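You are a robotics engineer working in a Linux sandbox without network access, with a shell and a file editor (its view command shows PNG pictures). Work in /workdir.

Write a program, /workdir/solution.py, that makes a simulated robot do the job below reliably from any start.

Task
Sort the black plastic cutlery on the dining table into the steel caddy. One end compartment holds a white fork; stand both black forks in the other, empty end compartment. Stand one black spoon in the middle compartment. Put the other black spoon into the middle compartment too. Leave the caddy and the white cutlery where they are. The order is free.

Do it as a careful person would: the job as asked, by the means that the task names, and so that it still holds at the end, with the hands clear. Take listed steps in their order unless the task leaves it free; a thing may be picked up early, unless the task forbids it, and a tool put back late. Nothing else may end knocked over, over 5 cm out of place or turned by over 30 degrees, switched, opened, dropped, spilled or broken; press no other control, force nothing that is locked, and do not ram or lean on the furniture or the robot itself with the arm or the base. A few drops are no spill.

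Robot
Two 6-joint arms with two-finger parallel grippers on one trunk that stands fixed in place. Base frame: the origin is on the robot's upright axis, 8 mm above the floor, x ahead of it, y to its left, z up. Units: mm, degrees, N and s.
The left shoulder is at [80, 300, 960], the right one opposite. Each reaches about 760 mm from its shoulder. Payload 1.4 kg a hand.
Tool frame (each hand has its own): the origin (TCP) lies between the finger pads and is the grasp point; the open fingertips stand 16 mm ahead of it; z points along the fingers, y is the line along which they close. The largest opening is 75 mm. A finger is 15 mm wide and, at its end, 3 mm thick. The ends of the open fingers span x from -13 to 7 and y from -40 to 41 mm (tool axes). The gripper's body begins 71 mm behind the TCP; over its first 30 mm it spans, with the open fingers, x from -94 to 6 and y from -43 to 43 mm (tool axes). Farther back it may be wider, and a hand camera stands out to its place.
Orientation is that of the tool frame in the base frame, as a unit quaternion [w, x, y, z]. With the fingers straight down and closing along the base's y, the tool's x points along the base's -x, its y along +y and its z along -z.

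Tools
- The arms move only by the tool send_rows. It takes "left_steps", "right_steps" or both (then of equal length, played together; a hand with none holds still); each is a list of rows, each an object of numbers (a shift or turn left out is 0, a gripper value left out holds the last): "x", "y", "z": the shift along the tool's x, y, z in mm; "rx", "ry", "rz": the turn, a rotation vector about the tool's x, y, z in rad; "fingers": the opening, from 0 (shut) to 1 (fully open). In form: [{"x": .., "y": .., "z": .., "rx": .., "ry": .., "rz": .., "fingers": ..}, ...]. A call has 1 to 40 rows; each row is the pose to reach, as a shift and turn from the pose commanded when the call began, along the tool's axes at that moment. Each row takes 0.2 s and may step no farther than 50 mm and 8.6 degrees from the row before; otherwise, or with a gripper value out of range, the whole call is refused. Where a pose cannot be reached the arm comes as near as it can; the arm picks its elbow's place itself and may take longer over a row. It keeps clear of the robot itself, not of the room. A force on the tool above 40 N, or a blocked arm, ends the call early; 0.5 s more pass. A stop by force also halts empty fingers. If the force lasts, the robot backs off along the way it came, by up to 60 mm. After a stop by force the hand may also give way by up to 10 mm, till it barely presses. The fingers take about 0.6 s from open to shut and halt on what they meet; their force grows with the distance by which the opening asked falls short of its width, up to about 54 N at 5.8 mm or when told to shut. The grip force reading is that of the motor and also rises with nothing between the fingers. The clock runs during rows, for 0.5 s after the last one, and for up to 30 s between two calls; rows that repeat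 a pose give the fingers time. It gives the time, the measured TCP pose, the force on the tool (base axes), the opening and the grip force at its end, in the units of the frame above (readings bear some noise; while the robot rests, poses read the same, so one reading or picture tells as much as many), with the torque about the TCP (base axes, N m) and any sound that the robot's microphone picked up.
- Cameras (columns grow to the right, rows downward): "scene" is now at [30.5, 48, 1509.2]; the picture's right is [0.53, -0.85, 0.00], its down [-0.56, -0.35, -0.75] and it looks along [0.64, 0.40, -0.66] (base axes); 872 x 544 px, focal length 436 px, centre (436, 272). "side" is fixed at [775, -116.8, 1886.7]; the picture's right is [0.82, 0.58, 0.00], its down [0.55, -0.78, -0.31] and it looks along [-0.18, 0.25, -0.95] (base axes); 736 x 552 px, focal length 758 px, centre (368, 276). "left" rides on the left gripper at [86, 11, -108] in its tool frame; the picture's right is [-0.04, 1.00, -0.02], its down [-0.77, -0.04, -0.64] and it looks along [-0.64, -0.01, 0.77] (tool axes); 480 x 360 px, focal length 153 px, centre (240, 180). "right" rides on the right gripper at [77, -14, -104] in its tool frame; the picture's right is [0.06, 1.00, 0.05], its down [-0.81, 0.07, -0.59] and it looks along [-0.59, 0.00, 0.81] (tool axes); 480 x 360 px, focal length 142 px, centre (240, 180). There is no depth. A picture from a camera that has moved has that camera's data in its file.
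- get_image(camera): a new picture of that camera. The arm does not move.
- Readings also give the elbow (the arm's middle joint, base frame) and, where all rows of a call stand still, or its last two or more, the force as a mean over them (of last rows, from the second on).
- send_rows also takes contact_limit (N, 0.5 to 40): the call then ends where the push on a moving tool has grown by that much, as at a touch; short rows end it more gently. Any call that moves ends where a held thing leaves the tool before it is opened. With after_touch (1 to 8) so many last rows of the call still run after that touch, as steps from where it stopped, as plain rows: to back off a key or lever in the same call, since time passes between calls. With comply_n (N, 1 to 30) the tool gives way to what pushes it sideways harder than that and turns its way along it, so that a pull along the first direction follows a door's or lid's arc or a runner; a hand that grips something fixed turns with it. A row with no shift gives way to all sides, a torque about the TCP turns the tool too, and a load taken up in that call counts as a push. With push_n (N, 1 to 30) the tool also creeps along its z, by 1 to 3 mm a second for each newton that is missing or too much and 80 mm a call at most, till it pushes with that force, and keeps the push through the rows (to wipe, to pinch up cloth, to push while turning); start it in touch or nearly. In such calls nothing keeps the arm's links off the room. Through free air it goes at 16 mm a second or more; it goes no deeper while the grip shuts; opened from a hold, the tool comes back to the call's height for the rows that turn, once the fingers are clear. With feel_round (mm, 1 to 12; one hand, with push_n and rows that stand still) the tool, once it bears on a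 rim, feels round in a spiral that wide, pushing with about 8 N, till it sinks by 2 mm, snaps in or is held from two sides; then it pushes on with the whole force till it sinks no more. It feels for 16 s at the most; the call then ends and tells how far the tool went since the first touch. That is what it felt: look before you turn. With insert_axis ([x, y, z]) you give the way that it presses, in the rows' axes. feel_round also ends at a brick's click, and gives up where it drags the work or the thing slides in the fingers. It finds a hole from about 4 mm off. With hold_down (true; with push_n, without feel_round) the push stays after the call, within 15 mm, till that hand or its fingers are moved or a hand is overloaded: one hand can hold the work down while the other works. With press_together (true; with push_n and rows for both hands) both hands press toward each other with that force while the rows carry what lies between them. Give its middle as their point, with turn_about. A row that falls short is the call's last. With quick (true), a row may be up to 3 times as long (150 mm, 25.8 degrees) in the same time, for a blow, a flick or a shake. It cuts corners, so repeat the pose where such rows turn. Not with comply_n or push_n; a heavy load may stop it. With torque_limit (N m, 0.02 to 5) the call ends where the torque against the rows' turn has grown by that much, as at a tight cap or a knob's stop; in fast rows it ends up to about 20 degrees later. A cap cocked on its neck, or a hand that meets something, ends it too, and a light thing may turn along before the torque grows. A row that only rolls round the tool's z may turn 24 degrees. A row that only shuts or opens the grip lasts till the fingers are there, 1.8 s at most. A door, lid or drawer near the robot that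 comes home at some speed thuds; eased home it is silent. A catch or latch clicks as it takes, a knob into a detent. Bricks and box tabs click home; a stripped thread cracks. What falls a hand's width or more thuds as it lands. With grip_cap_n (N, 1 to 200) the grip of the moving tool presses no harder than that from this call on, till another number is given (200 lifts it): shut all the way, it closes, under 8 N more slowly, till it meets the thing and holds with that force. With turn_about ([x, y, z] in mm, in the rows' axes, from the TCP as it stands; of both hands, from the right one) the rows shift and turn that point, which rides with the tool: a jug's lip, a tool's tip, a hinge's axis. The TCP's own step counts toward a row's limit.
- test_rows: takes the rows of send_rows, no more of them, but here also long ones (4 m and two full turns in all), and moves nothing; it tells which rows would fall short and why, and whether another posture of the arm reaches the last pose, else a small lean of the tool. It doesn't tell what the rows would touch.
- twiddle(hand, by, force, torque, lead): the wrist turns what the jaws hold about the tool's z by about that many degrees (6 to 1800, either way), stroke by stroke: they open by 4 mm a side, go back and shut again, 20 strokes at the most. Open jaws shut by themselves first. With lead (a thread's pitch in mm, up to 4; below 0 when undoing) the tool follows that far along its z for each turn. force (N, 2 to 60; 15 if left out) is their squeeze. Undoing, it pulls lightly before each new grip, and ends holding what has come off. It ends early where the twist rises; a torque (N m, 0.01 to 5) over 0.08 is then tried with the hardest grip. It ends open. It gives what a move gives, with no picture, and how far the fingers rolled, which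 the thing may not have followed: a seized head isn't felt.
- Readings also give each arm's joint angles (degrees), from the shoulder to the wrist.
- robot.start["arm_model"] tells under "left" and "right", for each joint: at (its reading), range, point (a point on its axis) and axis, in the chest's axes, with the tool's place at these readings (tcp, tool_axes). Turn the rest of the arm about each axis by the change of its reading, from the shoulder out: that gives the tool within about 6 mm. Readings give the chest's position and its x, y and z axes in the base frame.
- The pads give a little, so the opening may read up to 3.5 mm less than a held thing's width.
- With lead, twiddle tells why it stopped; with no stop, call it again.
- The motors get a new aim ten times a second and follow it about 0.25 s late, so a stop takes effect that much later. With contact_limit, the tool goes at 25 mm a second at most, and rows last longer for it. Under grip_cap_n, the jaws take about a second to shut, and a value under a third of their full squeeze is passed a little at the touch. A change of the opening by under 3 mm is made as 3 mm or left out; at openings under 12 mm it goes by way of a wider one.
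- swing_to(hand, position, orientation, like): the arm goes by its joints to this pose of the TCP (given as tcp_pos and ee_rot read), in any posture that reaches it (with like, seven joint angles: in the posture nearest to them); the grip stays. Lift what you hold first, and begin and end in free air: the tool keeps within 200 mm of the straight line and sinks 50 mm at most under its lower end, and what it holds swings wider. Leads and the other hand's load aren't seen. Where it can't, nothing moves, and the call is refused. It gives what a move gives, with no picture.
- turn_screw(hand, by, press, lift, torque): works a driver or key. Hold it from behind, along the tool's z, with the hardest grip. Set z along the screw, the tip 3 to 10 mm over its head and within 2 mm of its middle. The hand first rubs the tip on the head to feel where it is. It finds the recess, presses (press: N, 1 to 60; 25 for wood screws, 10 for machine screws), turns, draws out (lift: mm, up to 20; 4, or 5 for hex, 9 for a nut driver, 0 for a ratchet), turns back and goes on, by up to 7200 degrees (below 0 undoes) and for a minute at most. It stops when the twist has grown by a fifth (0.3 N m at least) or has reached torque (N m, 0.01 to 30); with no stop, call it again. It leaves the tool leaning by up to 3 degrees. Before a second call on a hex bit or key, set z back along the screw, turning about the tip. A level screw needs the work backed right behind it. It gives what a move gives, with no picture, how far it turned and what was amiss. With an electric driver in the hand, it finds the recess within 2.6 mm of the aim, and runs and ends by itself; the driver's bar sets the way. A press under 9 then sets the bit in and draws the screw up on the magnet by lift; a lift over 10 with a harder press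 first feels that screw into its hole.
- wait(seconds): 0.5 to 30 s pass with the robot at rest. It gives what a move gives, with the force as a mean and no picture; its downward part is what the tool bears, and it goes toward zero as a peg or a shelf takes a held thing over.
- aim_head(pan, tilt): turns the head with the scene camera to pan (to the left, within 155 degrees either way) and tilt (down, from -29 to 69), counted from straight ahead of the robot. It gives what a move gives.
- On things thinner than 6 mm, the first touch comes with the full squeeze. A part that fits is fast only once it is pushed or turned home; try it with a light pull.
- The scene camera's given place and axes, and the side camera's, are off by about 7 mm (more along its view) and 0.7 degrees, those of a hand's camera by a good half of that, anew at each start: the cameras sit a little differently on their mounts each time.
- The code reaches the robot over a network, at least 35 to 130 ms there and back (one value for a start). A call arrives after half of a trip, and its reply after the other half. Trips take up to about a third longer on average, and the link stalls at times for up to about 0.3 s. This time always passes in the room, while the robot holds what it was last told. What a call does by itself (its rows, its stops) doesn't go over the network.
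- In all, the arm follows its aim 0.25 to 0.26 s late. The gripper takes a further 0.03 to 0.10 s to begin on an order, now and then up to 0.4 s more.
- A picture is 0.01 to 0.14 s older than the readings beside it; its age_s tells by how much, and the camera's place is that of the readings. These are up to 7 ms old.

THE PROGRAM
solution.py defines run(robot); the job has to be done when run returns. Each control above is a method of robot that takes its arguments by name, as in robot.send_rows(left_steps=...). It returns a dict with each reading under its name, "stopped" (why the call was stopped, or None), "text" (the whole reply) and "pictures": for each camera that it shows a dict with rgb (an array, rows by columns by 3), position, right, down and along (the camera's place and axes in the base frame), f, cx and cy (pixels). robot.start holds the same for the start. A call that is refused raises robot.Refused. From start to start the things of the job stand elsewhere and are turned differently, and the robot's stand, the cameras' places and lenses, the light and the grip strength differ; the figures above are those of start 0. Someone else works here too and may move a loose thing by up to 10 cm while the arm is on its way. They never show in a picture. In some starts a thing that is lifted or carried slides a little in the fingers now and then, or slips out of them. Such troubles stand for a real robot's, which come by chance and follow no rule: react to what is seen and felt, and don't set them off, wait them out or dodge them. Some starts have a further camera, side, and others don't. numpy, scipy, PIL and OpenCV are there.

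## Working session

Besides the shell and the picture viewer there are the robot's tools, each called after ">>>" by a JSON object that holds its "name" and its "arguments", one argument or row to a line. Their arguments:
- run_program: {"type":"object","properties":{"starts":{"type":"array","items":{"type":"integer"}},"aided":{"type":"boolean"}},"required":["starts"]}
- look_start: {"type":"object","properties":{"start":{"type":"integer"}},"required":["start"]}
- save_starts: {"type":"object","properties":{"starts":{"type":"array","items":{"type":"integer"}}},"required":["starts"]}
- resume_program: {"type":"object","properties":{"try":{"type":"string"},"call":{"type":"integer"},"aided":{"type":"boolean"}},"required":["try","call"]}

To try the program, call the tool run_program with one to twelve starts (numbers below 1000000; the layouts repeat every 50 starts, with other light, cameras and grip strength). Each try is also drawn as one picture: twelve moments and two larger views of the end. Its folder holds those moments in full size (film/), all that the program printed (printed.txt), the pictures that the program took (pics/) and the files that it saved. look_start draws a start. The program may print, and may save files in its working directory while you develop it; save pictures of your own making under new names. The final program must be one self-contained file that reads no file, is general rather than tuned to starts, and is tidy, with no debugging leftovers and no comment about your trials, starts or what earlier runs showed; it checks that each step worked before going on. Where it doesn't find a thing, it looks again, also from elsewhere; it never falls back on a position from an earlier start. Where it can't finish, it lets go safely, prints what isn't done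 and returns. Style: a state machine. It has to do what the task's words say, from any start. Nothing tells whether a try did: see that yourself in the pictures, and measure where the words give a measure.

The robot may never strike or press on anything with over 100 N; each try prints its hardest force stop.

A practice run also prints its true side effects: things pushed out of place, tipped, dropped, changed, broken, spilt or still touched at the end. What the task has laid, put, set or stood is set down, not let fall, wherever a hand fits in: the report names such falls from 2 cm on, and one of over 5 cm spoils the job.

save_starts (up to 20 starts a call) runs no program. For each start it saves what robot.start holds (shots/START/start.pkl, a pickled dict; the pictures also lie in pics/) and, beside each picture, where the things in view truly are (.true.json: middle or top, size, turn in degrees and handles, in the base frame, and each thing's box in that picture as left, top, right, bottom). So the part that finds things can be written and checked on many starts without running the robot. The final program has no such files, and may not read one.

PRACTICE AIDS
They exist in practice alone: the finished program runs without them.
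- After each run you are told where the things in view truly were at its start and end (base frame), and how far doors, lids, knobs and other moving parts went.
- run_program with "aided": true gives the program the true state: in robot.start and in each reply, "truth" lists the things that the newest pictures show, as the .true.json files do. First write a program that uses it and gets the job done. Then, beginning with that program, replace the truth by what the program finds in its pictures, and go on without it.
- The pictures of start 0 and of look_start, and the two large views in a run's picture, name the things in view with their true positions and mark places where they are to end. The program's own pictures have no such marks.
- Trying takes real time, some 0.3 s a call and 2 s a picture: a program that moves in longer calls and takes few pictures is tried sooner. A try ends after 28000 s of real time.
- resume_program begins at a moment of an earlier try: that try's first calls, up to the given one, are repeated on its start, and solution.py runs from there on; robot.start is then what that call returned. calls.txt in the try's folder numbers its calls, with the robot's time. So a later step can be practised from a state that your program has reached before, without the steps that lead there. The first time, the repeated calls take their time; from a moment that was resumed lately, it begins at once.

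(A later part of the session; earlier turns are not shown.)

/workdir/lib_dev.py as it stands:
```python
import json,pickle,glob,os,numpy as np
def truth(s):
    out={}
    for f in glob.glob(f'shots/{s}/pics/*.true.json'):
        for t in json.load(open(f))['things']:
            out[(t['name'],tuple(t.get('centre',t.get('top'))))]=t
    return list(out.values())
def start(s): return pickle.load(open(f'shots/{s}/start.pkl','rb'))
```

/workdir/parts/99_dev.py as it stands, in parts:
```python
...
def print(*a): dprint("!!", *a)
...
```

```bash
cd /workdir && cat parts/80_sorter.py parts/99_dev.py
```

```text
# ---------------------------------------------------------------- the state machine

class Sorter:
    """Each state does one step, checks it and returns the next state; a Setback leads to `recover`."""
    PARK = np.array([0.0, -22.0, 72.0, 0.0, 0.0, 0.0])  # hands up, out of the head camera's way
    MOST_GRASPS, MOST_SETBACKS = 24, 16

    def __init__(self, robot):
        self.robot, self.world = robot, World(robot)
        self.planner = Planner(self.world)
        self.head = np.array(robot.start["head pan, tilt"])
        self.calibrated = set()
        self.grip = self.spot = self.descent = None
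        self.grasps = self.setbacks = self.misses = 0

    @property
    def arm(self):
        return self.grip.arm

    def run(self):
        state = self.raise_arms
        while state:
            try:
                state = self.step(state)  # DEV
                continue  # DEV
                state = state()
            except (Setback, self.robot.Refused) as trouble:
                print(f"{state.__name__}: {trouble}")
                self.setbacks += 1
                state = self.recover if self.setbacks < self.MOST_SETBACKS + 4 else self.report

    def raise_arms(self):
        for arm in self.world.arms.values():
            raised = arm.angles - [0, 25, 0, 0, 0, 0]
            arm.follow(np.vstack([np.linspace(arm.angles, raised, 10), np.linspace(raised, self.PARK, 30)]))
        return self.survey

    def survey(self):
        world = self.world
        world.lying, world.top = [], None
        for view in self.viewpoints():
            if world.top is None and not world.locate_caddy(view):
                continue
            top = world.locate_pieces(view)
            world.map_table(world.top or top)
            if all(world.missing(kind) <= 0 for kind in world.standing):
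                break
        return self.choose if world.lying else self.report

    def choose(self):
        if self.grasps >= self.MOST_GRASPS or self.setbacks >= self.MOST_SETBACKS:
            return self.report
        caddy = self.world.frame("caddy")
        far_first = sorted(Caddy.MIDDLE, key=lambda kind: -norm((caddy @ shift(Caddy.MIDDLE[kind]))[:2, 3]))
        for limit, kind in itertools.product((80.0, np.inf), far_first):
            cost, grip, self.spot = self.planner.choose(kind)
            if cost < limit:
                self.grip = grip
                self.cost = cost  # DEV
                return self.approach if self.arm in self.calibrated else self.calibrate
        return self.report

    def calibrate(self):
        """Learn the arm's errors and the table's height from two more views of the caddy."""
        for steepness in (70, 40):
            self.look_at_caddy(steepness)
        self.calibrated.add(self.arm)
        return self.choose

    def approach(self):
        world, arm, piece = self.world, self.arm, self.grip.piece
        self.grasps += 1
        for height in (110, 45):
            above = self.planner.lifted(arm, world.pose(piece) @ self.grip.pose, height)
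            self.travel(arm, arm.angles_for(above), self.grip.width + Planner.SPARE + 0.2 * (height - 45))
            self.look_at_piece()
        arm.settle(shift(z=Planner.HOVER) @ world.pose(piece) @ self.grip.pose, 3.0)
        self.look_at_piece()
        self.planner.failed.append(self.grip)  # until it has worked
        return self.grasp if self.grip.width else self.rake

    def rake(self):
        arm, lies = self.arm, self.world.pose(self.grip.piece)
        arm.set_opening(0.0)
        self.touch_down(lies @ self.grip.pose, 13.0)
        arm.move(shift(*(self.spot - lies)[:2, 3]) @ arm.tool(), speed=40.0)
        return self.retire

    def grasp(self):
        world, arm, grip = self.world, self.arm, self.grip
        if self.touch_down(world.pose(grip.piece) @ grip.pose, 13.0):
            world.belief.measure(lambda: apply(arm.tool(), Gripper.tips(arm.opening))[:, 2].min() - world.table, 0, 1.2)
        arm.pinch()
        world.take(grip)
        self.misses = 0
        return self.lift

    def lift(self):
        self.feel_piece()
        self.planner.failed.clear()
        self.withdraw(self.arm)
        self.check_held(self.world.look(self.arm.name))
        return self.carry if self.spot is None else self.lay_down

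    def lay_down(self):
        world, arm = self.world, self.arm
        goal = shift(z=world.table - self.spot[2, 3]) @ self.spot @ self.grip.pose
        self.travel(arm, arm.angles_for(self.planner.lifted(arm, goal, 50)))
        self.feel_piece()
        arm.settle(shift(z=Planner.HOVER) @ goal, 4.0)
        self.touch_down(goal, 20.0)
        self.let_go()
        return self.retire

    def carry(self):
        self.check_held(self.look_at_caddy(45))
        self.plan_descent()
        self.travel(self.arm, self.arm.angles_for(self.descent[0]))
        return self.aim

    def aim(self):
        self.feel_piece()
        view = self.world.look("scene")
        if self.world.see(view, "caddy") == 0:
            raise Setback("the caddy is not where it was")
        self.world.see_held(self.world.look(self.arm.name))
        self.world.see(view, "held")
        self.plan_descent()
        self.arm.move(self.descent[0])
        self.arm.settle(self.descent[1], 3.0)
        return self.lower

    def lower(self):
        arm, seat = self.arm, self.descent[-1]
        for goal in (*self.descent[2:], seat, seat):
            if arm.held_up() or arm.tool()[2, 3] < seat[2, 3] + 1.5:
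                break
            arm.move(goal, speed=40.0)
            self.feel_piece()
        if arm.tool()[2, 3] > seat[2, 3] + 14:
            tip = apply(between(self.world.frame("caddy"), self.world.frame("held")), [self.grip.piece.kind.tip])
            self.planner.blocked.append(tip[0, :2])
            raise Setback(f"the {self.grip.piece.kind.name} does not go down")
        return self.release

    def release(self):
        along = self.world.pose("held")[:3, 0]
        self.world.stand()
        self.planner.blocked.clear()
        self.let_go()
        self.arm.move(shift(*35 * along) @ self.arm.tool(), speed=40.0)
        self.arm.move(shift(z=15) @ self.arm.tool() @ shift(z=-30), speed=50.0)
        return self.retire

    def retire(self):
        for arm in self.world.arms.values():
            if not self.parked(arm):
                self.withdraw(arm)
                self.travel(arm, self.PARK)
        return self.survey

    def recover(self):
        world = self.world
        if world.top is None:
            return self.raise_arms
        if world.held and self.arm.opening < 1.5:
            self.let_go()
        if not world.held:
            return self.retire
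        self.misses += 1
        if self.arm.tool()[2, 3] < world.table + 35:
            self.let_go()
            return self.retire
        self.pull_out()
        if self.spot is None and self.misses < 3 and self.setbacks < self.MOST_SETBACKS:
            return self.carry
        self.spot = self.planner.resting_place(self.grip)
        return self.lay_down

    def report(self):
        for kind, heads in self.world.standing.items():
            if len(heads) < 2:
                print(f"Not done: {2 - len(heads)} black {kind.name}(s) not in the caddy.")

    # -- steps that several states share

    def viewpoints(self):
        """Pictures of the table: first from the head, then from other directions and from the hands."""
        yield self.world.look("scene")
        for turn in ((20, 0), (-20, 0), (0, -12), (0, 12), (0, 0)):
            pan, tilt = np.clip(self.head + turn, (-150, -25), (150, 68)).tolist()
            self.robot.aim_head(pan=pan, tilt=tilt)
            self.world.belief.loosen(("scene", "mount"), [1, 1, 1, 0.2, 0.2, 0.2])
            yield self.world.look("scene")
        if self.world.top is None:
            return
        for arm, aside in itertools.product(self.world.arms.values(), (120, -120)):
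            target = (self.world.pose("caddy") @ shift(y=aside))[:3, 3]
            self.travel(arm, self.planner.lookout(arm, target, 80))
            view = self.world.look(arm.name)
            self.world.see(view, "caddy")
            yield view

    def parked(self, arm):
        return np.abs(arm.angles - self.PARK).max() < 8

    def travel(self, arm, angles, opening=None):
        """Swing one arm to these joint angles, with the other one out of the way."""
        if arm.slack(angles) < -5:
            raise Setback("that is out of reach")
        for other in self.world.arms.values():
            if other is not arm and not self.parked(other):
                other.follow(self.planner.route(other, self.PARK))
        arm.follow(self.planner.route(arm, angles), opening)

    def withdraw(self, arm):
        arm.ease()
        for height, speed in ((25, 50.0), (45, 80.0)):
            arm.move(self.planner.lifted(arm, arm.tool(), height), speed)

    def pull_out(self):
        """If the held piece is in the caddy, take it back up the way it came."""
        for goal in [] if self.descent is None else self.descent[::-1]:
            offset = goal[:3, 3] - self.arm.tool()[:3, 3]
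            if offset[2] > 0 and norm(offset[:2]) < 40:
                self.arm.move(goal, speed=50.0)

    def touch_down(self, goal, window):
        """Lower the tool until it stalls within the window above the goal; False if it meets nothing."""
        arm, step = self.arm, 3.5
        patience, heights = int(np.clip(round(arm.give(arm.angles)), 2, 3)), []
        for _ in range(24):
            heights.append(arm.tool()[2, 3] - goal[2, 3])
            if heights[-1] < -6:
                return False
            if len(heights) > patience and heights[-1 - patience] - heights[-1] < 0.25 * patience * step:
                if heights[-1] < window:
                    return True
                if arm.held_up():
                    break
            arm.move(shift(z=heights[-1] - step) @ goal)
        raise Setback("something is in the way of the fingers")

    def let_go(self):
        self.arm.set_opening(max(self.arm.opening, self.grip.width) + Planner.RELEASE)
        self.world.held = self.descent = None

    def look_at_caddy(self, steepness):
        world, arm = self.world, self.arm
        self.travel(arm, self.planner.lookout(arm, (world.frame("caddy") @ shift(z=75))[:3, 3], steepness))
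        view = world.look(arm.name)
        if not world.held:
            world.see_fingers(view)
        if not world.locate_caddy(view):
            raise Setback("the hand does not see the caddy")
        for piece in world.lying:
            world.see(view, piece)
        return view

    def look_at_piece(self):
        view = self.world.look(self.arm.name)
        self.world.see_fingers(view)
        self.world.belief.loosen(self.grip.piece, [1.0, 1.0, 0.5])
        if not self.world.see(view, self.grip.piece):
            raise Setback(f"the {self.grip.piece.kind.name} is not where it was")

    def feel_piece(self):
        if self.arm.opening < 1.5 or (self.spot is None and self.arm.opening < 0.5 * self.grip.width):
            raise Setback(f"the fingers have no hold of the {self.grip.piece.kind.name}")

    def check_held(self, view):
        self.feel_piece()
        if self.spot is None and not self.world.see_held(view):
            raise Setback(f"the {self.grip.piece.kind.name} does not sit right in the fingers")

    def plan_descent(self):
        grip = np.linalg.inv(self.world.in_hand())
        cost, self.descent = self.planner.standing(self.arm, self.grip.piece.kind, grip, self.arm.opening)
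        self.cost = cost  # DEV
        if cost > 80:
            raise Setback("the caddy cannot be reached with this grip")


def run(robot):
    Sorter(robot).run()


# ================================================================ development only
import os, pickle, time
np.set_printoptions(precision=1, suppress=True, linewidth=220)
_log = open("log.txt", "w"); os.makedirs("fit", exist_ok=True)
_S = dict(n=0, truth=None, t=0, img=None, view=None)
import builtins
def dprint(*a): builtins.print(*a, file=_log, flush=True)
def print(*a): dprint("!!", *a)
def _step(self, state):
    _S["sorter"] = self; t0 = time.process_time()
    dprint(f"== {state.__name__} t={_S['t']}")
    nxt = state(); w = self.world
    if state.__name__ == "survey" and w.top is not None:
        dprint("  table", round(w.table, 1), round(w.scale, 3), "caddy", w.belief["caddy"], [(p.kind.name, w.belief[p]) for p in w.lying],
               [(k.name[0], round(sc, 2), ok) for k, p, sc, ok, _ in w.scores])
        C = np.linalg.inv(w.pose("caddy"))
        dprint("  IN", [(t["name"][8], apply(C, [t["centre"]])[0].round(), t["tilt"], round(t["foot_top_z"][1] - t["foot_top_z"][0] - t["size"][0])) for t in _S["truth"] or [] if "plastic" in t["name"] and t["centre"][2] > w.table + 35])
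        g = (np.clip(w.top.gray / np.percentile(w.top.gray, 99), 0, 1) * 255).astype(np.uint8); im = np.dstack([g] * 3)
        im[w.bare > 25, 0] //= 2; im[w.clutter < 0, 1] //= 3; im[~w.top.seen] //= 2
        cv2.imwrite(f"fit/{_S['n']:03d}_top.jpg", im[::-1])
    if state.__name__ == "choose" and self.grip:
        g = self.grip; pad = g.pose @ Gripper.PAD
        dprint(f"  cost {self.cost:.1f}", g.arm.name, g.piece.kind.name, w.belief[g.piece], "pad", pad[:3, 3], "z", 100 * pad[:3, 2], "x", round(pad[0, 0]),
               "spot", None if self.spot is None else (self.spot[:2, 3], round(bearing(self.spot[:, 0]))), "q", g.arm.angles_for(w.pose(g.piece) @ g.pose),
               f"cpu {time.process_time() - t0:.1f}")
    if state.__name__ in ("carry", "aim"):
        dprint(f"  cost {self.cost:.1f} seat", 100 * between(w.pose("caddy"), self.descent[-1] @ w.in_hand())[:2, 0], "head", round(bearing(between(w.pose("caddy"), self.descent[-1])[:, 2])), "q", self.arm.angles_for(self.descent[0]), self.arm.angles_for(self.descent[-1]))
    return nxt
Sorter.step = _step
_send = Arm.send
def send(self, poses, opening=None, **kw):
    try: _send(self, poses, opening, **kw)
    finally:
        w = _S["sorter"].world; lag = to_six(self.reading @ np.linalg.inv(self.command)); x = ""
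        if w.held and "caddy" in w.belief.blocks:
            x = "tip", apply(between(w.pose("caddy"), w.frame("held")), [[-w.held.piece.kind.end, 0, 1.3]])[0]
        dprint(f"    {_S['calls']} {self.name[0]} n{len(poses)} tool", self.tool()[:3, 3] - [0, 0, w.table], "lag", self.reading[:3, 3] - self.command[:3, 3],
               round(float(norm(lag[3:])), 1), "w", self.opening, *x, _S.pop("sound", ""))
Arm.send = send
_look = World.look
def look(self, camera):
    v = _look(self, camera); _S["n"] = v.n = _S["calls"]; v.truth = _S["truth"]
    pickle.dump(dict(pic=_S["pic"], truth=v.truth, mean=self.belief.mean, cov=self.belief.covariance, blocks={str(k): b for k, b in self.belief.blocks.items()},
                     pose=v.pose, standing={k.name: s for k, s in self.standing.items()}, read=_S.get("read")), open(f"fit/{v.n:03d}_{camera}.pkl", "wb"))
    g = np.clip(v.rgb / np.percentile(v.rgb, 98), 0, 1) ** .7
    v.img = cv2.resize((g[..., ::-1] * 255).astype(np.uint8), None, fx=2, fy=2, interpolation=cv2.INTER_CUBIC)
    cv2.imwrite(f"fit/{v.n:03d}_{camera}.jpg", v.img)
    return v
World.look = look
def _note(self, view, label, r, extra=()):
    if r is None: return dprint(f"      {view.n} {view.name} {label}: out of sight")
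    n, share, sur, off, st, px = self.belief.last
    for p, o, s in zip(px, off, st):
        if np.all(np.abs(p) < 5000):
            cv2.circle(view.img, tuple(int(x) for x in np.round(2 * p + .5)), 1, ((0, 255, 0) if r else (255, 200, 0)) if s > .1 and abs(o) < 1.4 else (0, 0, 255), -1)
    cv2.imwrite(f"fit/{view.n:03d}_{view.name}.jpg", view.img)
    dprint(f"      {view.n} {view.name} {label}: {'ok' if r else 'FAIL'} n{n} {share:.2f} sur {sur:.0f}", *extra)
_see = World.see
def see(self, view, thing):
    r = _see(self, view, thing); x = [self.belief[thing]]
    if thing != "held": x += [f"z {self.table:.1f} s {self.scale:.3f}"]
    if view.truth:
        P = self.frame(thing); c = apply(P, [[0, 0, 61 if thing == "caddy" else 6]])[0]
        T = [t for t in view.truth if "centre" in t and (thing != "caddy" or "caddy" in t["name"])]
        t = min(T, key=lambda t: norm(c - t["centre"]), default=None)
        if t: x += ["ERR", c - t["centre"], round(wrap(bearing(P[:, 0]) - t["yaw"]), 1), round(np.degrees(np.arccos(P[2, 2] / self.scale * .9999999)) - t["tilt"], 1)]
    _note(self, view, thing if isinstance(thing, str) else thing.kind.name + str(thing.number), r, x)
    return r
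World.see = see
_seef = World.see_fingers
def see_fingers(self, view):
    r = _seef(self, view); _note(self, view, "fingers", r, [self.belief[view.name, "mount"]]); return r
World.see_fingers = see_fingers
class _Robot:
    def __init__(self, r): self.r = r; self.start = r.start; self.Refused = r.Refused; _S["calls"] = 0
    def __getattr__(self, name):
        def call(**kw):
            _S["calls"] += 1; rep = getattr(self.r, name)(**kw)
            _S["t"] = rep.get("time_s", _S["t"]); _S["truth"] = rep.get("truth")
            if name == "get_image": _S["pic"] = {k: v for k, v in rep["pictures"][kw["camera"]].items() if k != "rgb"}
            else: _S["read"] = {k: v for k, v in rep.items() if k not in ("pictures", "truth")}
            odd = {k: v for k, v in rep.items() if (k not in self.start and "allow" not in k and "mean" not in k) or (k == "stopped" and v)}
            if odd and name == "send_rows": _S["sound"] = odd
            return rep
        return call
def run(robot):
    s = Sorter(_Robot(robot))
    try: s.run()
    finally: dprint("END cpu", round(time.process_time()), "grasps", s.grasps, "setbacks", s.setbacks)
```

```bash
cd /workdir && cat sub.py sm.sh lg.sh; cat mock.py; ls shots | head -50; ls runs | tail -12
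```

```text
def sub(f,a,b):
    s=open(f).read(); assert s.count(a)==1,(f,a,s.count(a)); open(f,'w').write(s.replace(a,b))
def subdef(f,name,new):
    """replace a method by name"""
    import re
    s=open(f).read(); m=list(re.finditer(r'^    def '+name+r'\(.*?(?=^\n    (?:def |@|# --)|^\n\n|\Z)',s,re.S|re.M)); assert len(m)==1,(f,name,len(m))
    open(f,'w').write(s[:m[0].start()]+new.lstrip('\n')+s[m[0].end():])
G='parts/10_geometry.py'; H='parts/20_shapes.py'; V='parts/30_vision.py'; B='parts/40_belief.py'
A='parts/50_arm.py'; W='parts/60_world.py'; P='parts/70_planner.py'; S='parts/80_sorter.py'; D='parts/99_dev.py'
#!/bin/bash
# sm.sh NNN : summary of a batch
cd /workdir
for d in $(ls -d runs/$1_start* | sort -V); do n=$(basename $d); echo "--- $n $(bash lg.sh $n END)"; bash lg.sh $n '!!|sound' 200 | uniq -c | head -${2:-12}; bash lg.sh $n 'IN \[.+\]' 200 | tail -1; done
#!/bin/bash
# lg.sh NNN_startS pattern width : compact log lines
sed -E -e 's/  +/ /g' -e 's/\[ /[/g' -e 's/array//g' -e "s/[()']//g" -e 's/\. ?([] ])/\1/g' /workdir/runs/$1/log.txt | grep -E "${2:-.}" | cut -c1-${3:-170}
"""python3 mock.py START TROUBLE_RATE [SEED]: runs solution.py (dev or final) against a kinematic stand-in with faked sight."""
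import sys, os; sys.path[:0] = ['/workdir']
from lib_dev import *
s, rate = int(sys.argv[1]), float(sys.argv[2]); rng = np.random.default_rng(int(sys.argv[3]) if len(sys.argv) > 3 else 0)
d = start(s); T = truth(s); os.makedirs(f'/tmp/mock{s}', exist_ok=True); os.chdir(f'/tmp/mock{s}')
import builtins
exec(compile(open('/workdir/solution.py').read(), '/workdir/solution.py', 'exec'))
l = [t for t in T if 'left caddy' in t['name']][0]; sc = l['size'][1] / 78; Z = l['top'][2] - 9.5 * sc
M = dict(pieces=None, w=None, calls=0)
class Robot:
    class Refused(Exception): pass
    def __init__(r):
        r.start = d; r.now = {k: v for k, v in d.items() if k != 'pictures'}; r.now['stopped'] = None
        r.k = {h: Arm(r, h, Belief()) for h in ('left', 'right')}; r.cmd = {h: a.reading for h, a in r.k.items()}
    def get_image(r, camera): return d
    def aim_head(r, pan, tilt): return r.now
    def wait(r, seconds): return r.now
    def send_rows(r, grip_cap_n=None, **kw):
        (key, rows), = kw.items(); h = key[:-6]; k = r.k[h]; last = r.cmd[h]; w = M['w']; M['calls'] += 1; assert 0 < len(rows) <= 40 and M['calls'] < 3000
        for row in rows:
            assert all(np.isfinite(v) for v in row.values())
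            p = r.cmd[h] @ from_six([row['x'], row['y'], row['z'], *np.degrees([row['rx'], row['ry'], row['rz']])])
            if steps_apart(last, p, 50, 8.6) > 1: raise r.Refused('row too long')
            last = p
        r.cmd[h] = p; r.now['stopped'] = None
        if 'fingers' in row: r.now[h + '_width'] = 75 * row['fingers'] or (24.0 if grip_cap_n else 0.0)
        if rng.random() < rate:
            r.now['stopped'] = 'mock stop'
            if w and w.held and rng.random() < .5: r.now[h + '_width'] = 0.0
        p = shift(z=max(0, Z - apply(p, Gripper.tips(r.now[h + '_width']))[:, 2].min())) @ p
        q = k.inverse(p)
        if np.isnan(q).any(): return r.now
        p = k.forward(q.clip(k.low - 15 * (np.arange(6) == 2), k.high))
        if r.now['stopped']: r.cmd[h] = p
        r.now.update({h + '_tcp_pos': p[:3, 3].tolist(), h + '_ee_rot': np.roll(Rotation.from_matrix(p[:3, :3]).as_quat(), 1).tolist(),
                      h + '_joint angles': [k.sign * q[0], q[1], 0, q[2], q[3], k.sign * q[4] + 90, k.sign * q[5]]})
        return r.now
_lp, _lc, _fit, _let, _take = World.locate_pieces, World.locate_caddy, Belief.fit, Sorter.let_go, World.take
def lc(w, view):
    if M['w'] is None: w.belief.reset('table', [Z, sc], [.5, .002]); M['w'] = w
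    return _lc(w, view) if view.name == 'scene' else rng.random() > rate
def lp(w, view):
    if M['pieces'] is None:
        M['top'] = _lp(w, view); M['pieces'] = {p: w.belief[p].copy() for p in w.lying}; M['n'] = len(w.lying)
    w.lying = list(M['pieces'])
    for p, v in M['pieces'].items(): w.belief.reset(p, v, [1, 1, 1])
    return M['top']
def let(S):
    w = S.world; P = w.pose('held')
    if P[2, 0] > .8 and Caddy.sideways(between(w.frame('caddy'), P)[:3, 3]) < 0: del M['pieces'][S.grip.piece]
    else: M['pieces'][S.grip.piece] = [*P[:2, 3], bearing(P[:, 0])]
    _let(S)
_rake = Sorter.rake
def rake(S):
    M['pieces'][S.grip.piece][:2] = S.spot[:2, 3]; return _rake(S)
World.locate_pieces, World.locate_caddy, Sorter.let_go, Sorter.rake = lp, lc, let, rake
Belief.fit = lambda b, *a: _fit(b, *a) if M['pieces'] is None else 0.9 * (rng.random() > rate)
if hasattr(World, 'sees_head'): World.sees_head = lambda *a: rng.random() > rate
run(Robot())
builtins.print(s, 'calls', M['calls'], 'seen', M['n'], 'left', len(M['pieces']), 'held', M['w'].held is not None)
0
1
10
11
12
13
14
15
16
17
18
19
2
20
21
22
23
24
25
26
27
28
29
3
4
5
6
7
8
9
020_start20
020_start5
020_start8
020_start9
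021_start10
021_start11
021_start12
021_start14
021_start20
021_start5
021_start8
021_start9
```

```bash
cd /workdir && cat lib_dev.py | head -40; python3 - <<'E'
import sys; sys.path[:0]=['/workdir']
from lib_dev import *
import json
T=truth(10)
for t in T: print(t)
for s in range(30):
    T=truth(s)
    print(s,[(t['name'][:16],t['size']) for t in T if ('caddy' in t['name'] and 'size' in t and 'centre' in t) or 'plastic' in t['name']])
E
```

```text
import json,pickle,glob,os,numpy as np
def truth(s):
    out={}
    for f in glob.glob(f'shots/{s}/pics/*.true.json'):
        for t in json.load(open(f))['things']:
            out[(t['name'],tuple(t.get('centre',t.get('top'))))]=t
    return list(out.values())
def start(s): return pickle.load(open(f'shots/{s}/start.pkl','rb'))
{'name': 'plastic fork', 'centre': [347.0, -67.0, 729.0], 'size': [168.0, 26.0, 12.0], 'yaw': -135.0, 'tilt': 0, 'foot_top_z': [723.0, 735.0], 'box': [0, 107, 62, 144]}
{'name': 'left caddy compartment', 'top': [525.0, 91.0, 733.0], 'size': [55.0, 82.0], 'yaw': 6.0}
{'name': 'plastic fork', 'centre': [381.0, 41.0, 729.0], 'size': [168.0, 26.0, 12.0], 'yaw': -12.0, 'tilt': 0, 'foot_top_z': [723.0, 735.0], 'box': [57, 66, 96, 174]}
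{'name': 'plastic spoon', 'centre': [412.0, 161.0, 729.0], 'size': [160.0, 35.0, 13.0], 'yaw': -98.0, 'tilt': 0, 'foot_top_z': [722.0, 736.0], 'box': [103, 131, 202, 154]}
{'name': 'middle caddy compartment', 'top': [585.0, 98.0, 733.0], 'size': [55.0, 82.0], 'yaw': 6.0}
{'name': 'plastic spoon', 'centre': [288.0, 219.0, 729.0], 'size': [160.0, 35.0, 13.0], 'yaw': 68.0, 'tilt': 0, 'foot_top_z': [722.0, 736.0], 'box': [106, 19, 229, 86]}
{'name': 'plastic fork', 'centre': [577.0, -178.0, 729.0], 'size': [168.0, 26.0, 12.0], 'yaw': 99.0, 'tilt': 0, 'foot_top_z': [723.0, 735.0], 'box': [2, 208, 62, 220]}
{'name': 'plastic fork', 'centre': [592.0, -152.0, 727.0], 'size': [168.0, 26.0, 12.0], 'yaw': 101.0, 'tilt': 175, 'foot_top_z': [713.0, 741.0], 'box': [21, 213, 77, 225]}
{'name': 'cutlery caddy', 'centre': [585.0, 98.0, 787.0], 'size': [188.0, 92.0, 128.0], 'yaw': 6.0, 'tilt': 0, 'foot_top_z': [723.0, 851.0], 'box': [52, 182, 180, 270]}
{'name': 'plastic fork', 'centre': [605.0, -146.0, 735.0], 'size': [168.0, 26.0, 12.0], 'yaw': 73.0, 'tilt': 1, 'foot_top_z': [727.0, 742.0], 'box': [11, 216, 68, 230]}
{'name': 'plastic spoon', 'centre': [617.0, -178.0, 735.0], 'size': [160.0, 35.0, 13.0], 'yaw': 74.0, 'tilt': 170, 'foot_top_z': [715.0, 755.0], 'box': [5, 219, 60, 237]}
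{'name': 'plastic fork', 'centre': [638.0, 125.0, 813.0], 'size': [168.0, 26.0, 12.0], 'yaw': 97.0, 'tilt': 69, 'foot_top_z': [733.0, 894.0]}
{'name': 'small flowered vase', 'centre': [573.0, 504.0, 756.0], 'size': [69.0, 67.0, 101.0], 'yaw': -4.0, 'tilt': 82, 'foot_top_z': [716.0, 797.0], 'box': [310, 208, 372, 245]}
{'name': 'plastic fork', 'centre': [617.0, -141.0, 729.0], 'size': [168.0, 26.0, 12.0], 'yaw': 95.0, 'tilt': 0, 'foot_top_z': [723.0, 735.0], 'box': [27, 222, 72, 231]}
{'name': 'plastic fork', 'centre': [655.0, -197.0, 729.0], 'size': [168.0, 26.0, 12.0], 'yaw': 106.0, 'tilt': 0, 'foot_top_z': [723.0, 735.0], 'box': [22, 230, 62, 242]}
{'name': 'plastic spoon', 'centre': [648.0, -141.0, 734.0], 'size': [160.0, 35.0, 13.0], 'yaw': 120.0, 'tilt': 5, 'foot_top_z': [722.0, 745.0]}
0 [('plastic fork', [161.0, 24.0, 12.0]), ('plastic fork', [161.0, 24.0, 12.0]), ('plastic spoon', [153.0, 34.0, 12.0]), ('plastic spoon', [153.0, 34.0, 12.0]), ('plastic fork', [161.0, 24.0, 12.0]), ('cutlery caddy', [180.0, 88.0, 122.0])]
1 [('plastic fork', [166.0, 25.0, 12.0]), ('plastic fork', [166.0, 25.0, 12.0]), ('plastic spoon', [158.0, 35.0, 12.0]), ('plastic spoon', [158.0, 35.0, 12.0]), ('cutlery caddy', [185.0, 91.0, 126.0]), ('plastic fork', [166.0, 25.0, 12.0])]
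2 [('plastic fork', [173.0, 26.0, 13.0]), ('plastic fork', [173.0, 26.0, 13.0]), ('plastic spoon', [165.0, 36.0, 13.0]), ('plastic spoon', [165.0, 36.0, 13.0]), ('plastic fork', [173.0, 26.0, 13.0]), ('plastic fork', [173.0, 26.0, 13.0]), ('plastic fork', [173.0, 26.0, 13.0]), ('cutlery caddy', [193.0, 95.0, 131.0])]
3 [('plastic fork', [171.0, 26.0, 12.0]), ('plastic fork', [171.0, 26.0, 12.0]), ('plastic spoon', [164.0, 36.0, 13.0]), ('plastic spoon', [164.0, 36.0, 13.0]), ('plastic fork', [171.0, 26.0, 12.0]), ('plastic fork', [171.0, 26.0, 12.0]), ('plastic fork', [171.0, 26.0, 12.0]), ('plastic spoon', [164.0, 36.0, 13.0]), ('plastic fork', [171.0, 26.0, 12.0]), ('plastic fork', [171.0, 26.0, 12.0]), ('plastic fork', [171.0, 26.0, 12.0]), ('plastic spoon', [164.0, 36.0, 13.0]), ('plastic fork', [171.0, 26.0, 12.0]), ('plastic fork', [171.0, 26.0, 12.0])]
4 [('plastic fork', [160.0, 24.0, 12.0]), ('plastic fork', [160.0, 24.0, 12.0]), ('plastic spoon', [153.0, 33.0, 12.0]), ('plastic spoon', [153.0, 33.0, 12.0]), ('plastic fork', [160.0, 24.0, 12.0]), ('plastic fork', [160.0, 24.0, 12.0]), ('plastic fork', [160.0, 24.0, 12.0]), ('plastic spoon', [153.0, 33.0, 12.0]), ('plastic fork', [160.0, 24.0, 12.0]), ('plastic spoon', [153.0, 33.0, 12.0]), ('plastic spoon', [153.0, 33.0, 12.0]), ('plastic fork', [160.0, 24.0, 12.0]), ('cutlery caddy', [179.0, 88.0, 122.0]), ('plastic fork', [160.0, 24.0, 12.0])]
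5 [('plastic fork', [179.0, 27.0, 13.0]), ('plastic fork', [179.0, 27.0, 13.0]), ('plastic spoon', [171.0, 38.0, 13.0]), ('plastic spoon', [171.0, 38.0, 13.0]), ('cutlery caddy', [201.0, 98.0, 136.0])]
6 [('plastic fork', [162.0, 25.0, 12.0]), ('plastic fork', [162.0, 25.0, 12.0]), ('plastic spoon', [155.0, 34.0, 12.0]), ('plastic spoon', [155.0, 34.0, 12.0]), ('plastic fork', [162.0, 25.0, 12.0]), ('plastic fork', [162.0, 25.0, 12.0]), ('plastic fork', [162.0, 25.0, 12.0]), ('plastic spoon', [155.0, 34.0, 12.0]), ('plastic fork', [162.0, 25.0, 12.0]), ('plastic spoon', [155.0, 34.0, 12.0]), ('plastic fork', [162.0, 25.0, 12.0]), ('plastic fork', [162.0, 25.0, 12.0]), ('plastic spoon', [155.0, 34.0, 12.0]), ('plastic fork', [162.0, 25.0, 12.0])]
7 [('plastic fork', [161.0, 24.0, 12.0]), ('plastic fork', [161.0, 24.0, 12.0]), ('plastic spoon', [154.0, 34.0, 12.0]), ('plastic spoon', [154.0, 34.0, 12.0]), ('plastic fork', [161.0, 24.0, 12.0]), ('cutlery caddy', [180.0, 88.0, 122.0]), ('plastic fork', [161.0, 24.0, 12.0]), ('plastic fork', [161.0, 24.0, 12.0]), ('plastic spoon', [154.0, 34.0, 12.0]), ('plastic fork', [161.0, 24.0, 12.0]), ('plastic fork', [161.0, 24.0, 12.0]), ('plastic fork', [161.0, 24.0, 12.0]), ('plastic spoon', [154.0, 34.0, 12.0])]
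8 [('plastic fork', [172.0, 26.0, 12.0]), ('plastic fork', [172.0, 26.0, 12.0]), ('plastic spoon', [164.0, 36.0, 13.0]), ('plastic spoon', [164.0, 36.0, 13.0]), ('plastic fork', [172.0, 26.0, 12.0]), ('plastic fork', [172.0, 26.0, 12.0]), ('plastic fork', [172.0, 26.0, 12.0]), ('plastic spoon', [164.0, 36.0, 13.0]), ('plastic fork', [172.0, 26.0, 12.0]), ('plastic spoon', [164.0, 36.0, 13.0]), ('plastic spoon', [164.0, 36.0, 13.0]), ('plastic fork', [172.0, 26.0, 12.0]), ('cutlery caddy', [192.0, 94.0, 131.0]), ('plastic fork', [172.0, 26.0, 12.0]), ('plastic fork', [172.0, 26.0, 12.0])]
9 [('plastic fork', [162.0, 25.0, 12.0]), ('plastic fork', [162.0, 25.0, 12.0]), ('plastic spoon', [155.0, 34.0, 12.0]), ('plastic spoon', [155.0, 34.0, 12.0]), ('plastic fork', [162.0, 25.0, 12.0]), ('plastic fork', [162.0, 25.0, 12.0]), ('plastic fork', [162.0, 25.0, 12.0]), ('plastic spoon', [155.0, 34.0, 12.0]), ('plastic fork', [162.0, 25.0, 12.0]), ('plastic spoon', [155.0, 34.0, 12.0]), ('plastic fork', [162.0, 25.0, 12.0]), ('plastic fork', [162.0, 25.0, 12.0]), ('plastic spoon', [155.0, 34.0, 12.0]), ('plastic fork', [162.0, 25.0, 12.0])]
10 [('plastic fork', [168.0, 26.0, 12.0]), ('plastic fork', [168.0, 26.0, 12.0]), ('plastic spoon', [160.0, 35.0, 13.0]), ('plastic spoon', [160.0, 35.0, 13.0]), ('plastic fork', [168.0, 26.0, 12.0]), ('plastic fork', [168.0, 26.0, 12.0]), ('cutlery caddy', [188.0, 92.0, 128.0]), ('plastic fork', [168.0, 26.0, 12.0]), ('plastic spoon', [160.0, 35.0, 13.0]), ('plastic fork', [168.0, 26.0, 12.0]), ('plastic fork', [168.0, 26.0, 12.0]), ('plastic fork', [168.0, 26.0, 12.0]), ('plastic spoon', [160.0, 35.0, 13.0])]
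11 [('plastic fork', [152.0, 23.0, 11.0]), ('plastic fork', [152.0, 23.0, 11.0]), ('plastic spoon', [145.0, 32.0, 11.0]), ('plastic spoon', [145.0, 32.0, 11.0]), ('plastic fork', [152.0, 23.0, 11.0]), ('plastic fork', [152.0, 23.0, 11.0]), ('plastic fork', [152.0, 23.0, 11.0]), ('plastic spoon', [145.0, 32.0, 11.0]), ('plastic fork', [152.0, 23.0, 11.0]), ('plastic spoon', [145.0, 32.0, 11.0]), ('plastic fork', [152.0, 23.0, 11.0]), ('plastic fork', [152.0, 23.0, 11.0]), ('plastic spoon', [145.0, 32.0, 11.0]), ('plastic fork', [152.0, 23.0, 11.0])]
12 [('plastic fork', [146.0, 22.0, 11.0]), ('plastic fork', [146.0, 22.0, 11.0]), ('plastic spoon', [139.0, 31.0, 11.0]), ('plastic spoon', [139.0, 31.0, 11.0]), ('cutlery caddy', [163.0, 80.0, 111.0]), ('plastic fork', [146.0, 22.0, 11.0]), ('plastic fork', [146.0, 22.0, 11.0]), ('plastic fork', [146.0, 22.0, 11.0]), ('plastic fork', [146.0, 22.0, 11.0]), ('plastic fork', [146.0, 22.0, 11.0]), ('plastic spoon', [139.0, 31.0, 11.0]), ('plastic spoon', [139.0, 31.0, 11.0]), ('plastic spoon', [139.0, 31.0, 11.0])]
13 [('plastic fork', [157.0, 24.0, 11.0]), ('plastic fork', [157.0, 24.0, 11.0]), ('plastic spoon', [150.0, 33.0, 12.0]), ('plastic spoon', [150.0, 33.0, 12.0]), ('cutlery caddy', [175.0, 86.0, 119.0]), ('plastic fork', [157.0, 24.0, 11.0]), ('plastic fork', [157.0, 24.0, 11.0]), ('plastic fork', [157.0, 24.0, 11.0]), ('plastic fork', [157.0, 24.0, 11.0]), ('plastic fork', [157.0, 24.0, 11.0]), ('plastic spoon', [150.0, 33.0, 12.0]), ('plastic spoon', [150.0, 33.0, 12.0]), ('plastic spoon', [150.0, 33.0, 12.0])]
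14 [('plastic fork', [163.0, 25.0, 12.0]), ('plastic fork', [163.0, 25.0, 12.0]), ('plastic spoon', [155.0, 34.0, 12.0]), ('plastic spoon', [155.0, 34.0, 12.0]), ('plastic fork', [163.0, 25.0, 12.0]), ('plastic fork', [163.0, 25.0, 12.0]), ('plastic fork', [163.0, 25.0, 12.0]), ('cutlery caddy', [182.0, 89.0, 124.0]), ('plastic fork', [163.0, 25.0, 12.0]), ('plastic spoon', [155.0, 34.0, 12.0]), ('plastic fork', [163.0, 25.0, 12.0]), ('plastic fork', [163.0, 25.0, 12.0]), ('plastic fork', [163.0, 25.0, 12.0])]
15 [('plastic fork', [169.0, 26.0, 12.0]), ('plastic fork', [169.0, 26.0, 12.0]), ('plastic spoon', [161.0, 35.0, 13.0]), ('plastic spoon', [161.0, 35.0, 13.0]), ('plastic fork', [169.0, 26.0, 12.0]), ('plastic fork', [169.0, 26.0, 12.0]), ('plastic fork', [169.0, 26.0, 12.0]), ('plastic spoon', [161.0, 35.0, 13.0]), ('plastic fork', [169.0, 26.0, 12.0]), ('plastic fork', [169.0, 26.0, 12.0]), ('plastic spoon', [161.0, 35.0, 13.0]), ('plastic fork', [169.0, 26.0, 12.0])]
16 [('plastic fork', [175.0, 27.0, 13.0]), ('plastic fork', [175.0, 27.0, 13.0]), ('plastic spoon', [167.0, 37.0, 13.0]), ('plastic spoon', [167.0, 37.0, 13.0]), ('plastic fork', [175.0, 27.0, 13.0]), ('plastic fork', [175.0, 27.0, 13.0]), ('plastic fork', [175.0, 27.0, 13.0]), ('plastic spoon', [167.0, 37.0, 13.0]), ('plastic fork', [175.0, 27.0, 13.0]), ('plastic fork', [175.0, 27.0, 13.0]), ('plastic spoon', [167.0, 37.0, 13.0]), ('plastic fork', [175.0, 27.0, 13.0]), ('plastic spoon', [167.0, 37.0, 13.0]), ('plastic fork', [175.0, 27.0, 13.0])]
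17 [('plastic fork', [154.0, 23.0, 11.0]), ('plastic fork', [154.0, 23.0, 11.0]), ('plastic spoon', [147.0, 32.0, 12.0]), ('plastic spoon', [147.0, 32.0, 12.0]), ('cutlery caddy', [172.0, 84.0, 117.0]), ('plastic fork', [154.0, 23.0, 11.0]), ('plastic fork', [154.0, 23.0, 11.0]), ('plastic fork', [154.0, 23.0, 11.0]), ('plastic fork', [154.0, 23.0, 11.0]), ('plastic fork', [154.0, 23.0, 11.0]), ('plastic spoon', [147.0, 32.0, 12.0]), ('plastic spoon', [147.0, 32.0, 12.0]), ('plastic spoon', [147.0, 32.0, 12.0])]
18 [('plastic fork', [158.0, 24.0, 11.0]), ('plastic fork', [158.0, 24.0, 11.0]), ('plastic spoon', [151.0, 33.0, 12.0]), ('plastic spoon', [151.0, 33.0, 12.0]), ('cutlery caddy', [176.0, 86.0, 120.0]), ('plastic fork', [158.0, 24.0, 11.0])]
19 [('plastic fork', [150.0, 23.0, 11.0]), ('plastic fork', [150.0, 23.0, 11.0]), ('plastic spoon', [143.0, 31.0, 11.0]), ('plastic spoon', [143.0, 31.0, 11.0]), ('plastic fork', [150.0, 23.0, 11.0]), ('plastic fork', [150.0, 23.0, 11.0]), ('plastic fork', [150.0, 23.0, 11.0]), ('cutlery caddy', [168.0, 82.0, 114.0]), ('plastic spoon', [143.0, 31.0, 11.0]), ('plastic fork', [150.0, 23.0, 11.0]), ('plastic spoon', [143.0, 31.0, 11.0]), ('plastic fork', [150.0, 23.0, 11.0]), ('plastic spoon', [143.0, 31.0, 11.0])]
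20 [('plastic fork', [174.0, 26.0, 13.0]), ('plastic fork', [174.0, 26.0, 13.0]), ('plastic spoon', [166.0, 36.0, 13.0]), ('plastic spoon', [166.0, 36.0, 13.0]), ('plastic fork', [174.0, 26.0, 13.0]), ('cutlery caddy', [195.0, 95.0, 132.0]), ('plastic fork', [174.0, 26.0, 13.0])]
21 [('plastic fork', [149.0, 23.0, 11.0]), ('plastic fork', [149.0, 23.0, 11.0]), ('plastic spoon', [142.0, 31.0, 11.0]), ('plastic spoon', [142.0, 31.0, 11.0]), ('cutlery caddy', [166.0, 81.0, 113.0]), ('plastic fork', [149.0, 23.0, 11.0])]
22 [('plastic fork', [145.0, 22.0, 11.0]), ('plastic fork', [145.0, 22.0, 11.0]), ('plastic spoon', [138.0, 30.0, 11.0]), ('plastic spoon', [138.0, 30.0, 11.0]), ('cutlery caddy', [162.0, 79.0, 110.0]), ('plastic fork', [145.0, 22.0, 11.0]), ('plastic fork', [145.0, 22.0, 11.0]), ('plastic fork', [145.0, 22.0, 11.0]), ('plastic fork', [145.0, 22.0, 11.0]), ('plastic spoon', [138.0, 30.0, 11.0]), ('plastic fork', [145.0, 22.0, 11.0]), ('plastic spoon', [138.0, 30.0, 11.0]), ('plastic spoon', [138.0, 30.0, 11.0]), ('plastic fork', [145.0, 22.0, 11.0])]
23 [('plastic fork', [170.0, 26.0, 12.0]), ('plastic fork', [170.0, 26.0, 12.0]), ('plastic spoon', [162.0, 36.0, 13.0]), ('plastic spoon', [162.0, 36.0, 13.0]), ('plastic fork', [170.0, 26.0, 12.0]), ('plastic fork', [170.0, 26.0, 12.0]), ('plastic fork', [170.0, 26.0, 12.0]), ('plastic spoon', [162.0, 36.0, 13.0]), ('plastic fork', [170.0, 26.0, 12.0]), ('plastic spoon', [162.0, 36.0, 13.0]), ('plastic fork', [170.0, 26.0, 12.0]), ('plastic fork', [170.0, 26.0, 12.0]), ('plastic spoon', [162.0, 36.0, 13.0])]
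24 [('plastic fork', [167.0, 25.0, 12.0]), ('plastic fork', [167.0, 25.0, 12.0]), ('plastic spoon', [160.0, 35.0, 12.0]), ('plastic spoon', [160.0, 35.0, 12.0]), ('plastic fork', [167.0, 25.0, 12.0]), ('plastic fork', [167.0, 25.0, 12.0]), ('cutlery caddy', [187.0, 91.0, 127.0]), ('plastic fork', [167.0, 25.0, 12.0]), ('plastic fork', [167.0, 25.0, 12.0]), ('plastic spoon', [160.0, 35.0, 12.0]), ('plastic spoon', [160.0, 35.0, 12.0]), ('plastic spoon', [160.0, 35.0, 12.0]), ('plastic fork', [167.0, 25.0, 12.0])]
25 [('plastic fork', [160.0, 24.0, 12.0]), ('plastic fork', [160.0, 24.0, 12.0]), ('plastic spoon', [153.0, 33.0, 12.0]), ('plastic spoon', [153.0, 33.0, 12.0]), ('cutlery caddy', [179.0, 88.0, 122.0]), ('plastic fork', [160.0, 24.0, 12.0])]
26 [('plastic fork', [168.0, 26.0, 12.0]), ('plastic fork', [168.0, 26.0, 12.0]), ('plastic spoon', [160.0, 35.0, 13.0]), ('plastic spoon', [160.0, 35.0, 13.0]), ('cutlery caddy', [188.0, 92.0, 128.0]), ('plastic fork', [168.0, 26.0, 12.0]), ('plastic fork', [168.0, 26.0, 12.0]), ('plastic fork', [168.0, 26.0, 12.0]), ('plastic fork', [168.0, 26.0, 12.0]), ('plastic spoon', [160.0, 35.0, 13.0]), ('plastic spoon', [160.0, 35.0, 13.0]), ('plastic fork', [168.0, 26.0, 12.0])]
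27 [('plastic fork', [150.0, 23.0, 11.0]), ('plastic fork', [150.0, 23.0, 11.0]), ('plastic spoon', [143.0, 31.0, 11.0]), ('plastic spoon', [143.0, 31.0, 11.0]), ('cutlery caddy', [168.0, 82.0, 114.0]), ('plastic fork', [150.0, 23.0, 11.0]), ('plastic fork', [150.0, 23.0, 11.0]), ('plastic fork', [150.0, 23.0, 11.0])]
28 [('plastic fork', [158.0, 24.0, 11.0]), ('plastic fork', [158.0, 24.0, 11.0]), ('plastic spoon', [151.0, 33.0, 12.0]), ('plastic spoon', [151.0, 33.0, 12.0]), ('cutlery caddy', [177.0, 86.0, 120.0]), ('plastic fork', [158.0, 24.0, 11.0]), ('plastic fork', [158.0, 24.0, 11.0]), ('plastic fork', [158.0, 24.0, 11.0]), ('plastic fork', [158.0, 24.0, 11.0]), ('plastic fork', [158.0, 24.0, 11.0]), ('plastic spoon', [151.0, 33.0, 12.0]), ('plastic spoon', [151.0, 33.0, 12.0]), ('plastic spoon', [151.0, 33.0, 12.0])]
29 [('plastic fork', [170.0, 26.0, 12.0]), ('plastic fork', [170.0, 26.0, 12.0]), ('plastic spoon', [162.0, 35.0, 13.0]), ('plastic spoon', [162.0, 35.0, 13.0])]
```

```bash
cd /workdir && bash lg.sh 021_start10 . 190 | head -60
```

```text
== raise_arms t=0
 1 l n23 tool [347.6 301.5 758.7] lag [5.2 1.3 -5.2] 0.7 w 74.9 
 2 r n23 tool [345.6 -301 760.1] lag [3.2 -1.2 -3.8] 1.0 w 74.9 
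== survey t=10.5
 3 scene caddy: ok n73 0.96 sur 0 [565.1 83.9 6.2] z 756.4 s 0.982
 3 scene fork0: ok n74 0.99 sur 0 [373.1 31.1 -12.7] z 756.5 s 0.984 ERR [-7.9 -9.9 33.4] -0.7 0.0
 3 scene spoon0: ok n78 0.97 sur 1 [401.8 143.2 -99.1] z 756.4 s 0.983 ERR [-10.2 -17.8 33.3] -1.1 0.0
 3 scene fork1: ok n74 1.00 sur 0 [338.5 -70.3 -135.5] z 756.5 s 0.984 ERR [-8.5 -3.3 33.4] -0.5 0.0
 3 scene spoon1: ok n78 0.96 sur 0 [284.8 200.6 67.6] z 756.2 s 0.983 ERR [-3.2 -18.4 33.1] -0.4 0.0
 table 756.2 0.983 caddy [564 85.2 6.3] [fork, [372.7, 32.2, -12.6], spoon, [401.2, 144.3, -99.1], fork, [338.6, -69.8, -135.5], spoon, [284.8, 200.6, 67.6]] [f, 0.96, True, s, 0.91, True, f
 IN []
== choose t=10.5
 cost 3.3 left spoon [284.8 200.6 67.6] pad [50.1 0 8.5] z [-34.2 0 -94] x -1 spot None q [7.8 29.2 128.4 32.8 17.2 -58.3] cpu 1.9
== calibrate t=10.5
 4 l n23 tool [458.2 18.7 199.7] lag [-0.2 1.5 2.8] 0.8 w 74.9 
 5 left fingers: ok n50 1.00 sur 4 [3 -0.6 6.4 0.2 0 -0.2]
 5 left caddy: ok n52 0.94 sur 2 [577.7 90.1 6.4] z 733.1 s 1.012 ERR [-7.3 -7.9 7.8] 0.4 0.0
 5 left fork0: ok n53 0.94 sur 1 [379.7 35 -12.4] z 734.3 s 1.008 ERR [-1.3 -6 11.3] -0.4 0.0
 5 left spoon0: out of sight
 5 left fork1: ok n74 0.97 sur 4 [346.8 -71.8 -135.2] z 732.5 s 1.011 ERR [-0.2 -4.8 9.6] -0.2 0.0
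 5 left spoon1: out of sight
 6 l n10 tool [450.9 197.4 193.3] lag [-1.1 -1 -2.9] 1.2 w 74.9 
 7 left fingers: ok n50 0.98 sur 0 [3.1 -0.4 6.3 0.2 -0.1 -0.2]
 7 left caddy: FAIL n89 0.56 sur 12 [577.6 87.6 6] z 732.7 s 1.011 ERR [-7.4 -10.4 7.4] 0.0 0.0
!! calibrate: the hand does not see the caddy
== recover t=26.5
== retire t=26.5
 8 l n1 tool [447.7 198.2 191.7] lag [-3.3 0.7 -7.9] 0.9 w 74.9 
 9 l n3 tool [448.9 198.2 216.5] lag [-1.7 0.2 -7.9] 0.6 w 74.9 
 10 l n3 tool [448.8 199.1 262.3] lag [-1 0.2 -6.9] 0.8 w 74.9 
 11 l n19 tool [359.1 297.8 782.4] lag [3.7 0.2 -2.2] 1.0 w 74.9 
== survey t=34.8
 12 scene caddy: ok n73 0.96 sur 0 [577.8 87.8 6.1] z 732.6 s 1.011
 12 scene fork0: ok n74 0.99 sur 0 [381 32.9 -12.5] z 732.5 s 1.011 ERR [0 -8.1 9.6] -0.5 0.0
 12 scene spoon0: ok n78 0.97 sur 0 [410.1 148.4 -98.9] z 732.5 s 1.011 ERR [-1.9 -12.6 9.6] -0.9 0.0
 12 scene fork1: ok n74 1.00 sur 0 [346.2 -72.1 -135.3] z 732.4 s 1.012 ERR [-0.8 -5.1 9.5] -0.3 0.0
 12 scene spoon1: ok n78 0.96 sur 0 [290.2 206.5 67.7] z 732.5 s 1.012 ERR [2.2 -12.5 9.5] -0.3 0.0
 table 732.5 1.012 caddy [577.8 88.3 6.2] [fork, [381.1, 33.3, -12.5], spoon, [410.1, 148.8, -98.9], fork, [346.2, -71.9, -135.3], spoon, [290.2, 206.5, 67.7]] [f, 0.96, True, s, 0.92, True,
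 IN []
== choose t=34.8
 cost 3.0 left spoon [290.2 206.5 67.7] pad [51.6 0 8.5] z [-34.2 0 -94] x -1 spot None q [9.8 34.2 126.2 27.9 17.7 -57.6] cpu 2.0
== calibrate t=34.8
 13 l n23 tool [473.6 20 203.8] lag [0.3 1.3 4.9] 0.8 w 74.9 
 14 left fingers: ok n50 0.98 sur 0 [3.2 -0.3 6.4 0.3 -0.1 -0.3]
 14 left caddy: ok n52 0.92 sur 1 [577.2 89.6 6.2] z 732.1 s 1.012 ERR [-7.8 -8.4 6.8] 0.2 0.0
 14 left fork0: ok n40 0.85 sur 0 [379.8 35 -12.5] z 732.2 s 1.011 ERR [-1.2 -6 9.3] -0.5 0.0
 14 left spoon0: out of sight
 14 left fork1: ok n74 0.92 sur 5 [347.4 -71.3 -135.2] z 730.8 s 1.014 ERR [0.4 -4.3 7.9] -0.2 0.0
 14 left spoon1: out of sight
 15 l n10 tool [453.9 196.4 193.3] lag [1.7 -2.6 -3.3] 1.0 w 74.9 
 16 left fingers: ok n50 1.00 sur 0 [3.2 -0.2 6.4 0.4 -0.1 -0.3]
 16 left caddy: FAIL n89 0.47 sur 11 [578.1 88.4 6.2] z 730.9 s 1.014 ERR [-6.9 -9.6 5.7] 0.2 0.0
!! calibrate: the hand does not see the caddy
== recover t=50.5
== retire t=50.5
 17 l n1 tool [452.4 196.8 193] lag [-1.6 0.3 -6.5] 0.8 w 74.9 
 18 l n3 tool [452.7 196.8 217.2] lag [-0.9 -0.2 -7.2] 0.8 w 74.9 
 19 l n3 tool [452.5 197.3 262.1] lag [-0.3 -0.7 -7] 0.8 w 74.9 
 20 l n19 tool [361.7 299.2 780.6] lag [6.3 1.3 -5.4] 1.2 w 74.9 
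== survey t=58.9
```

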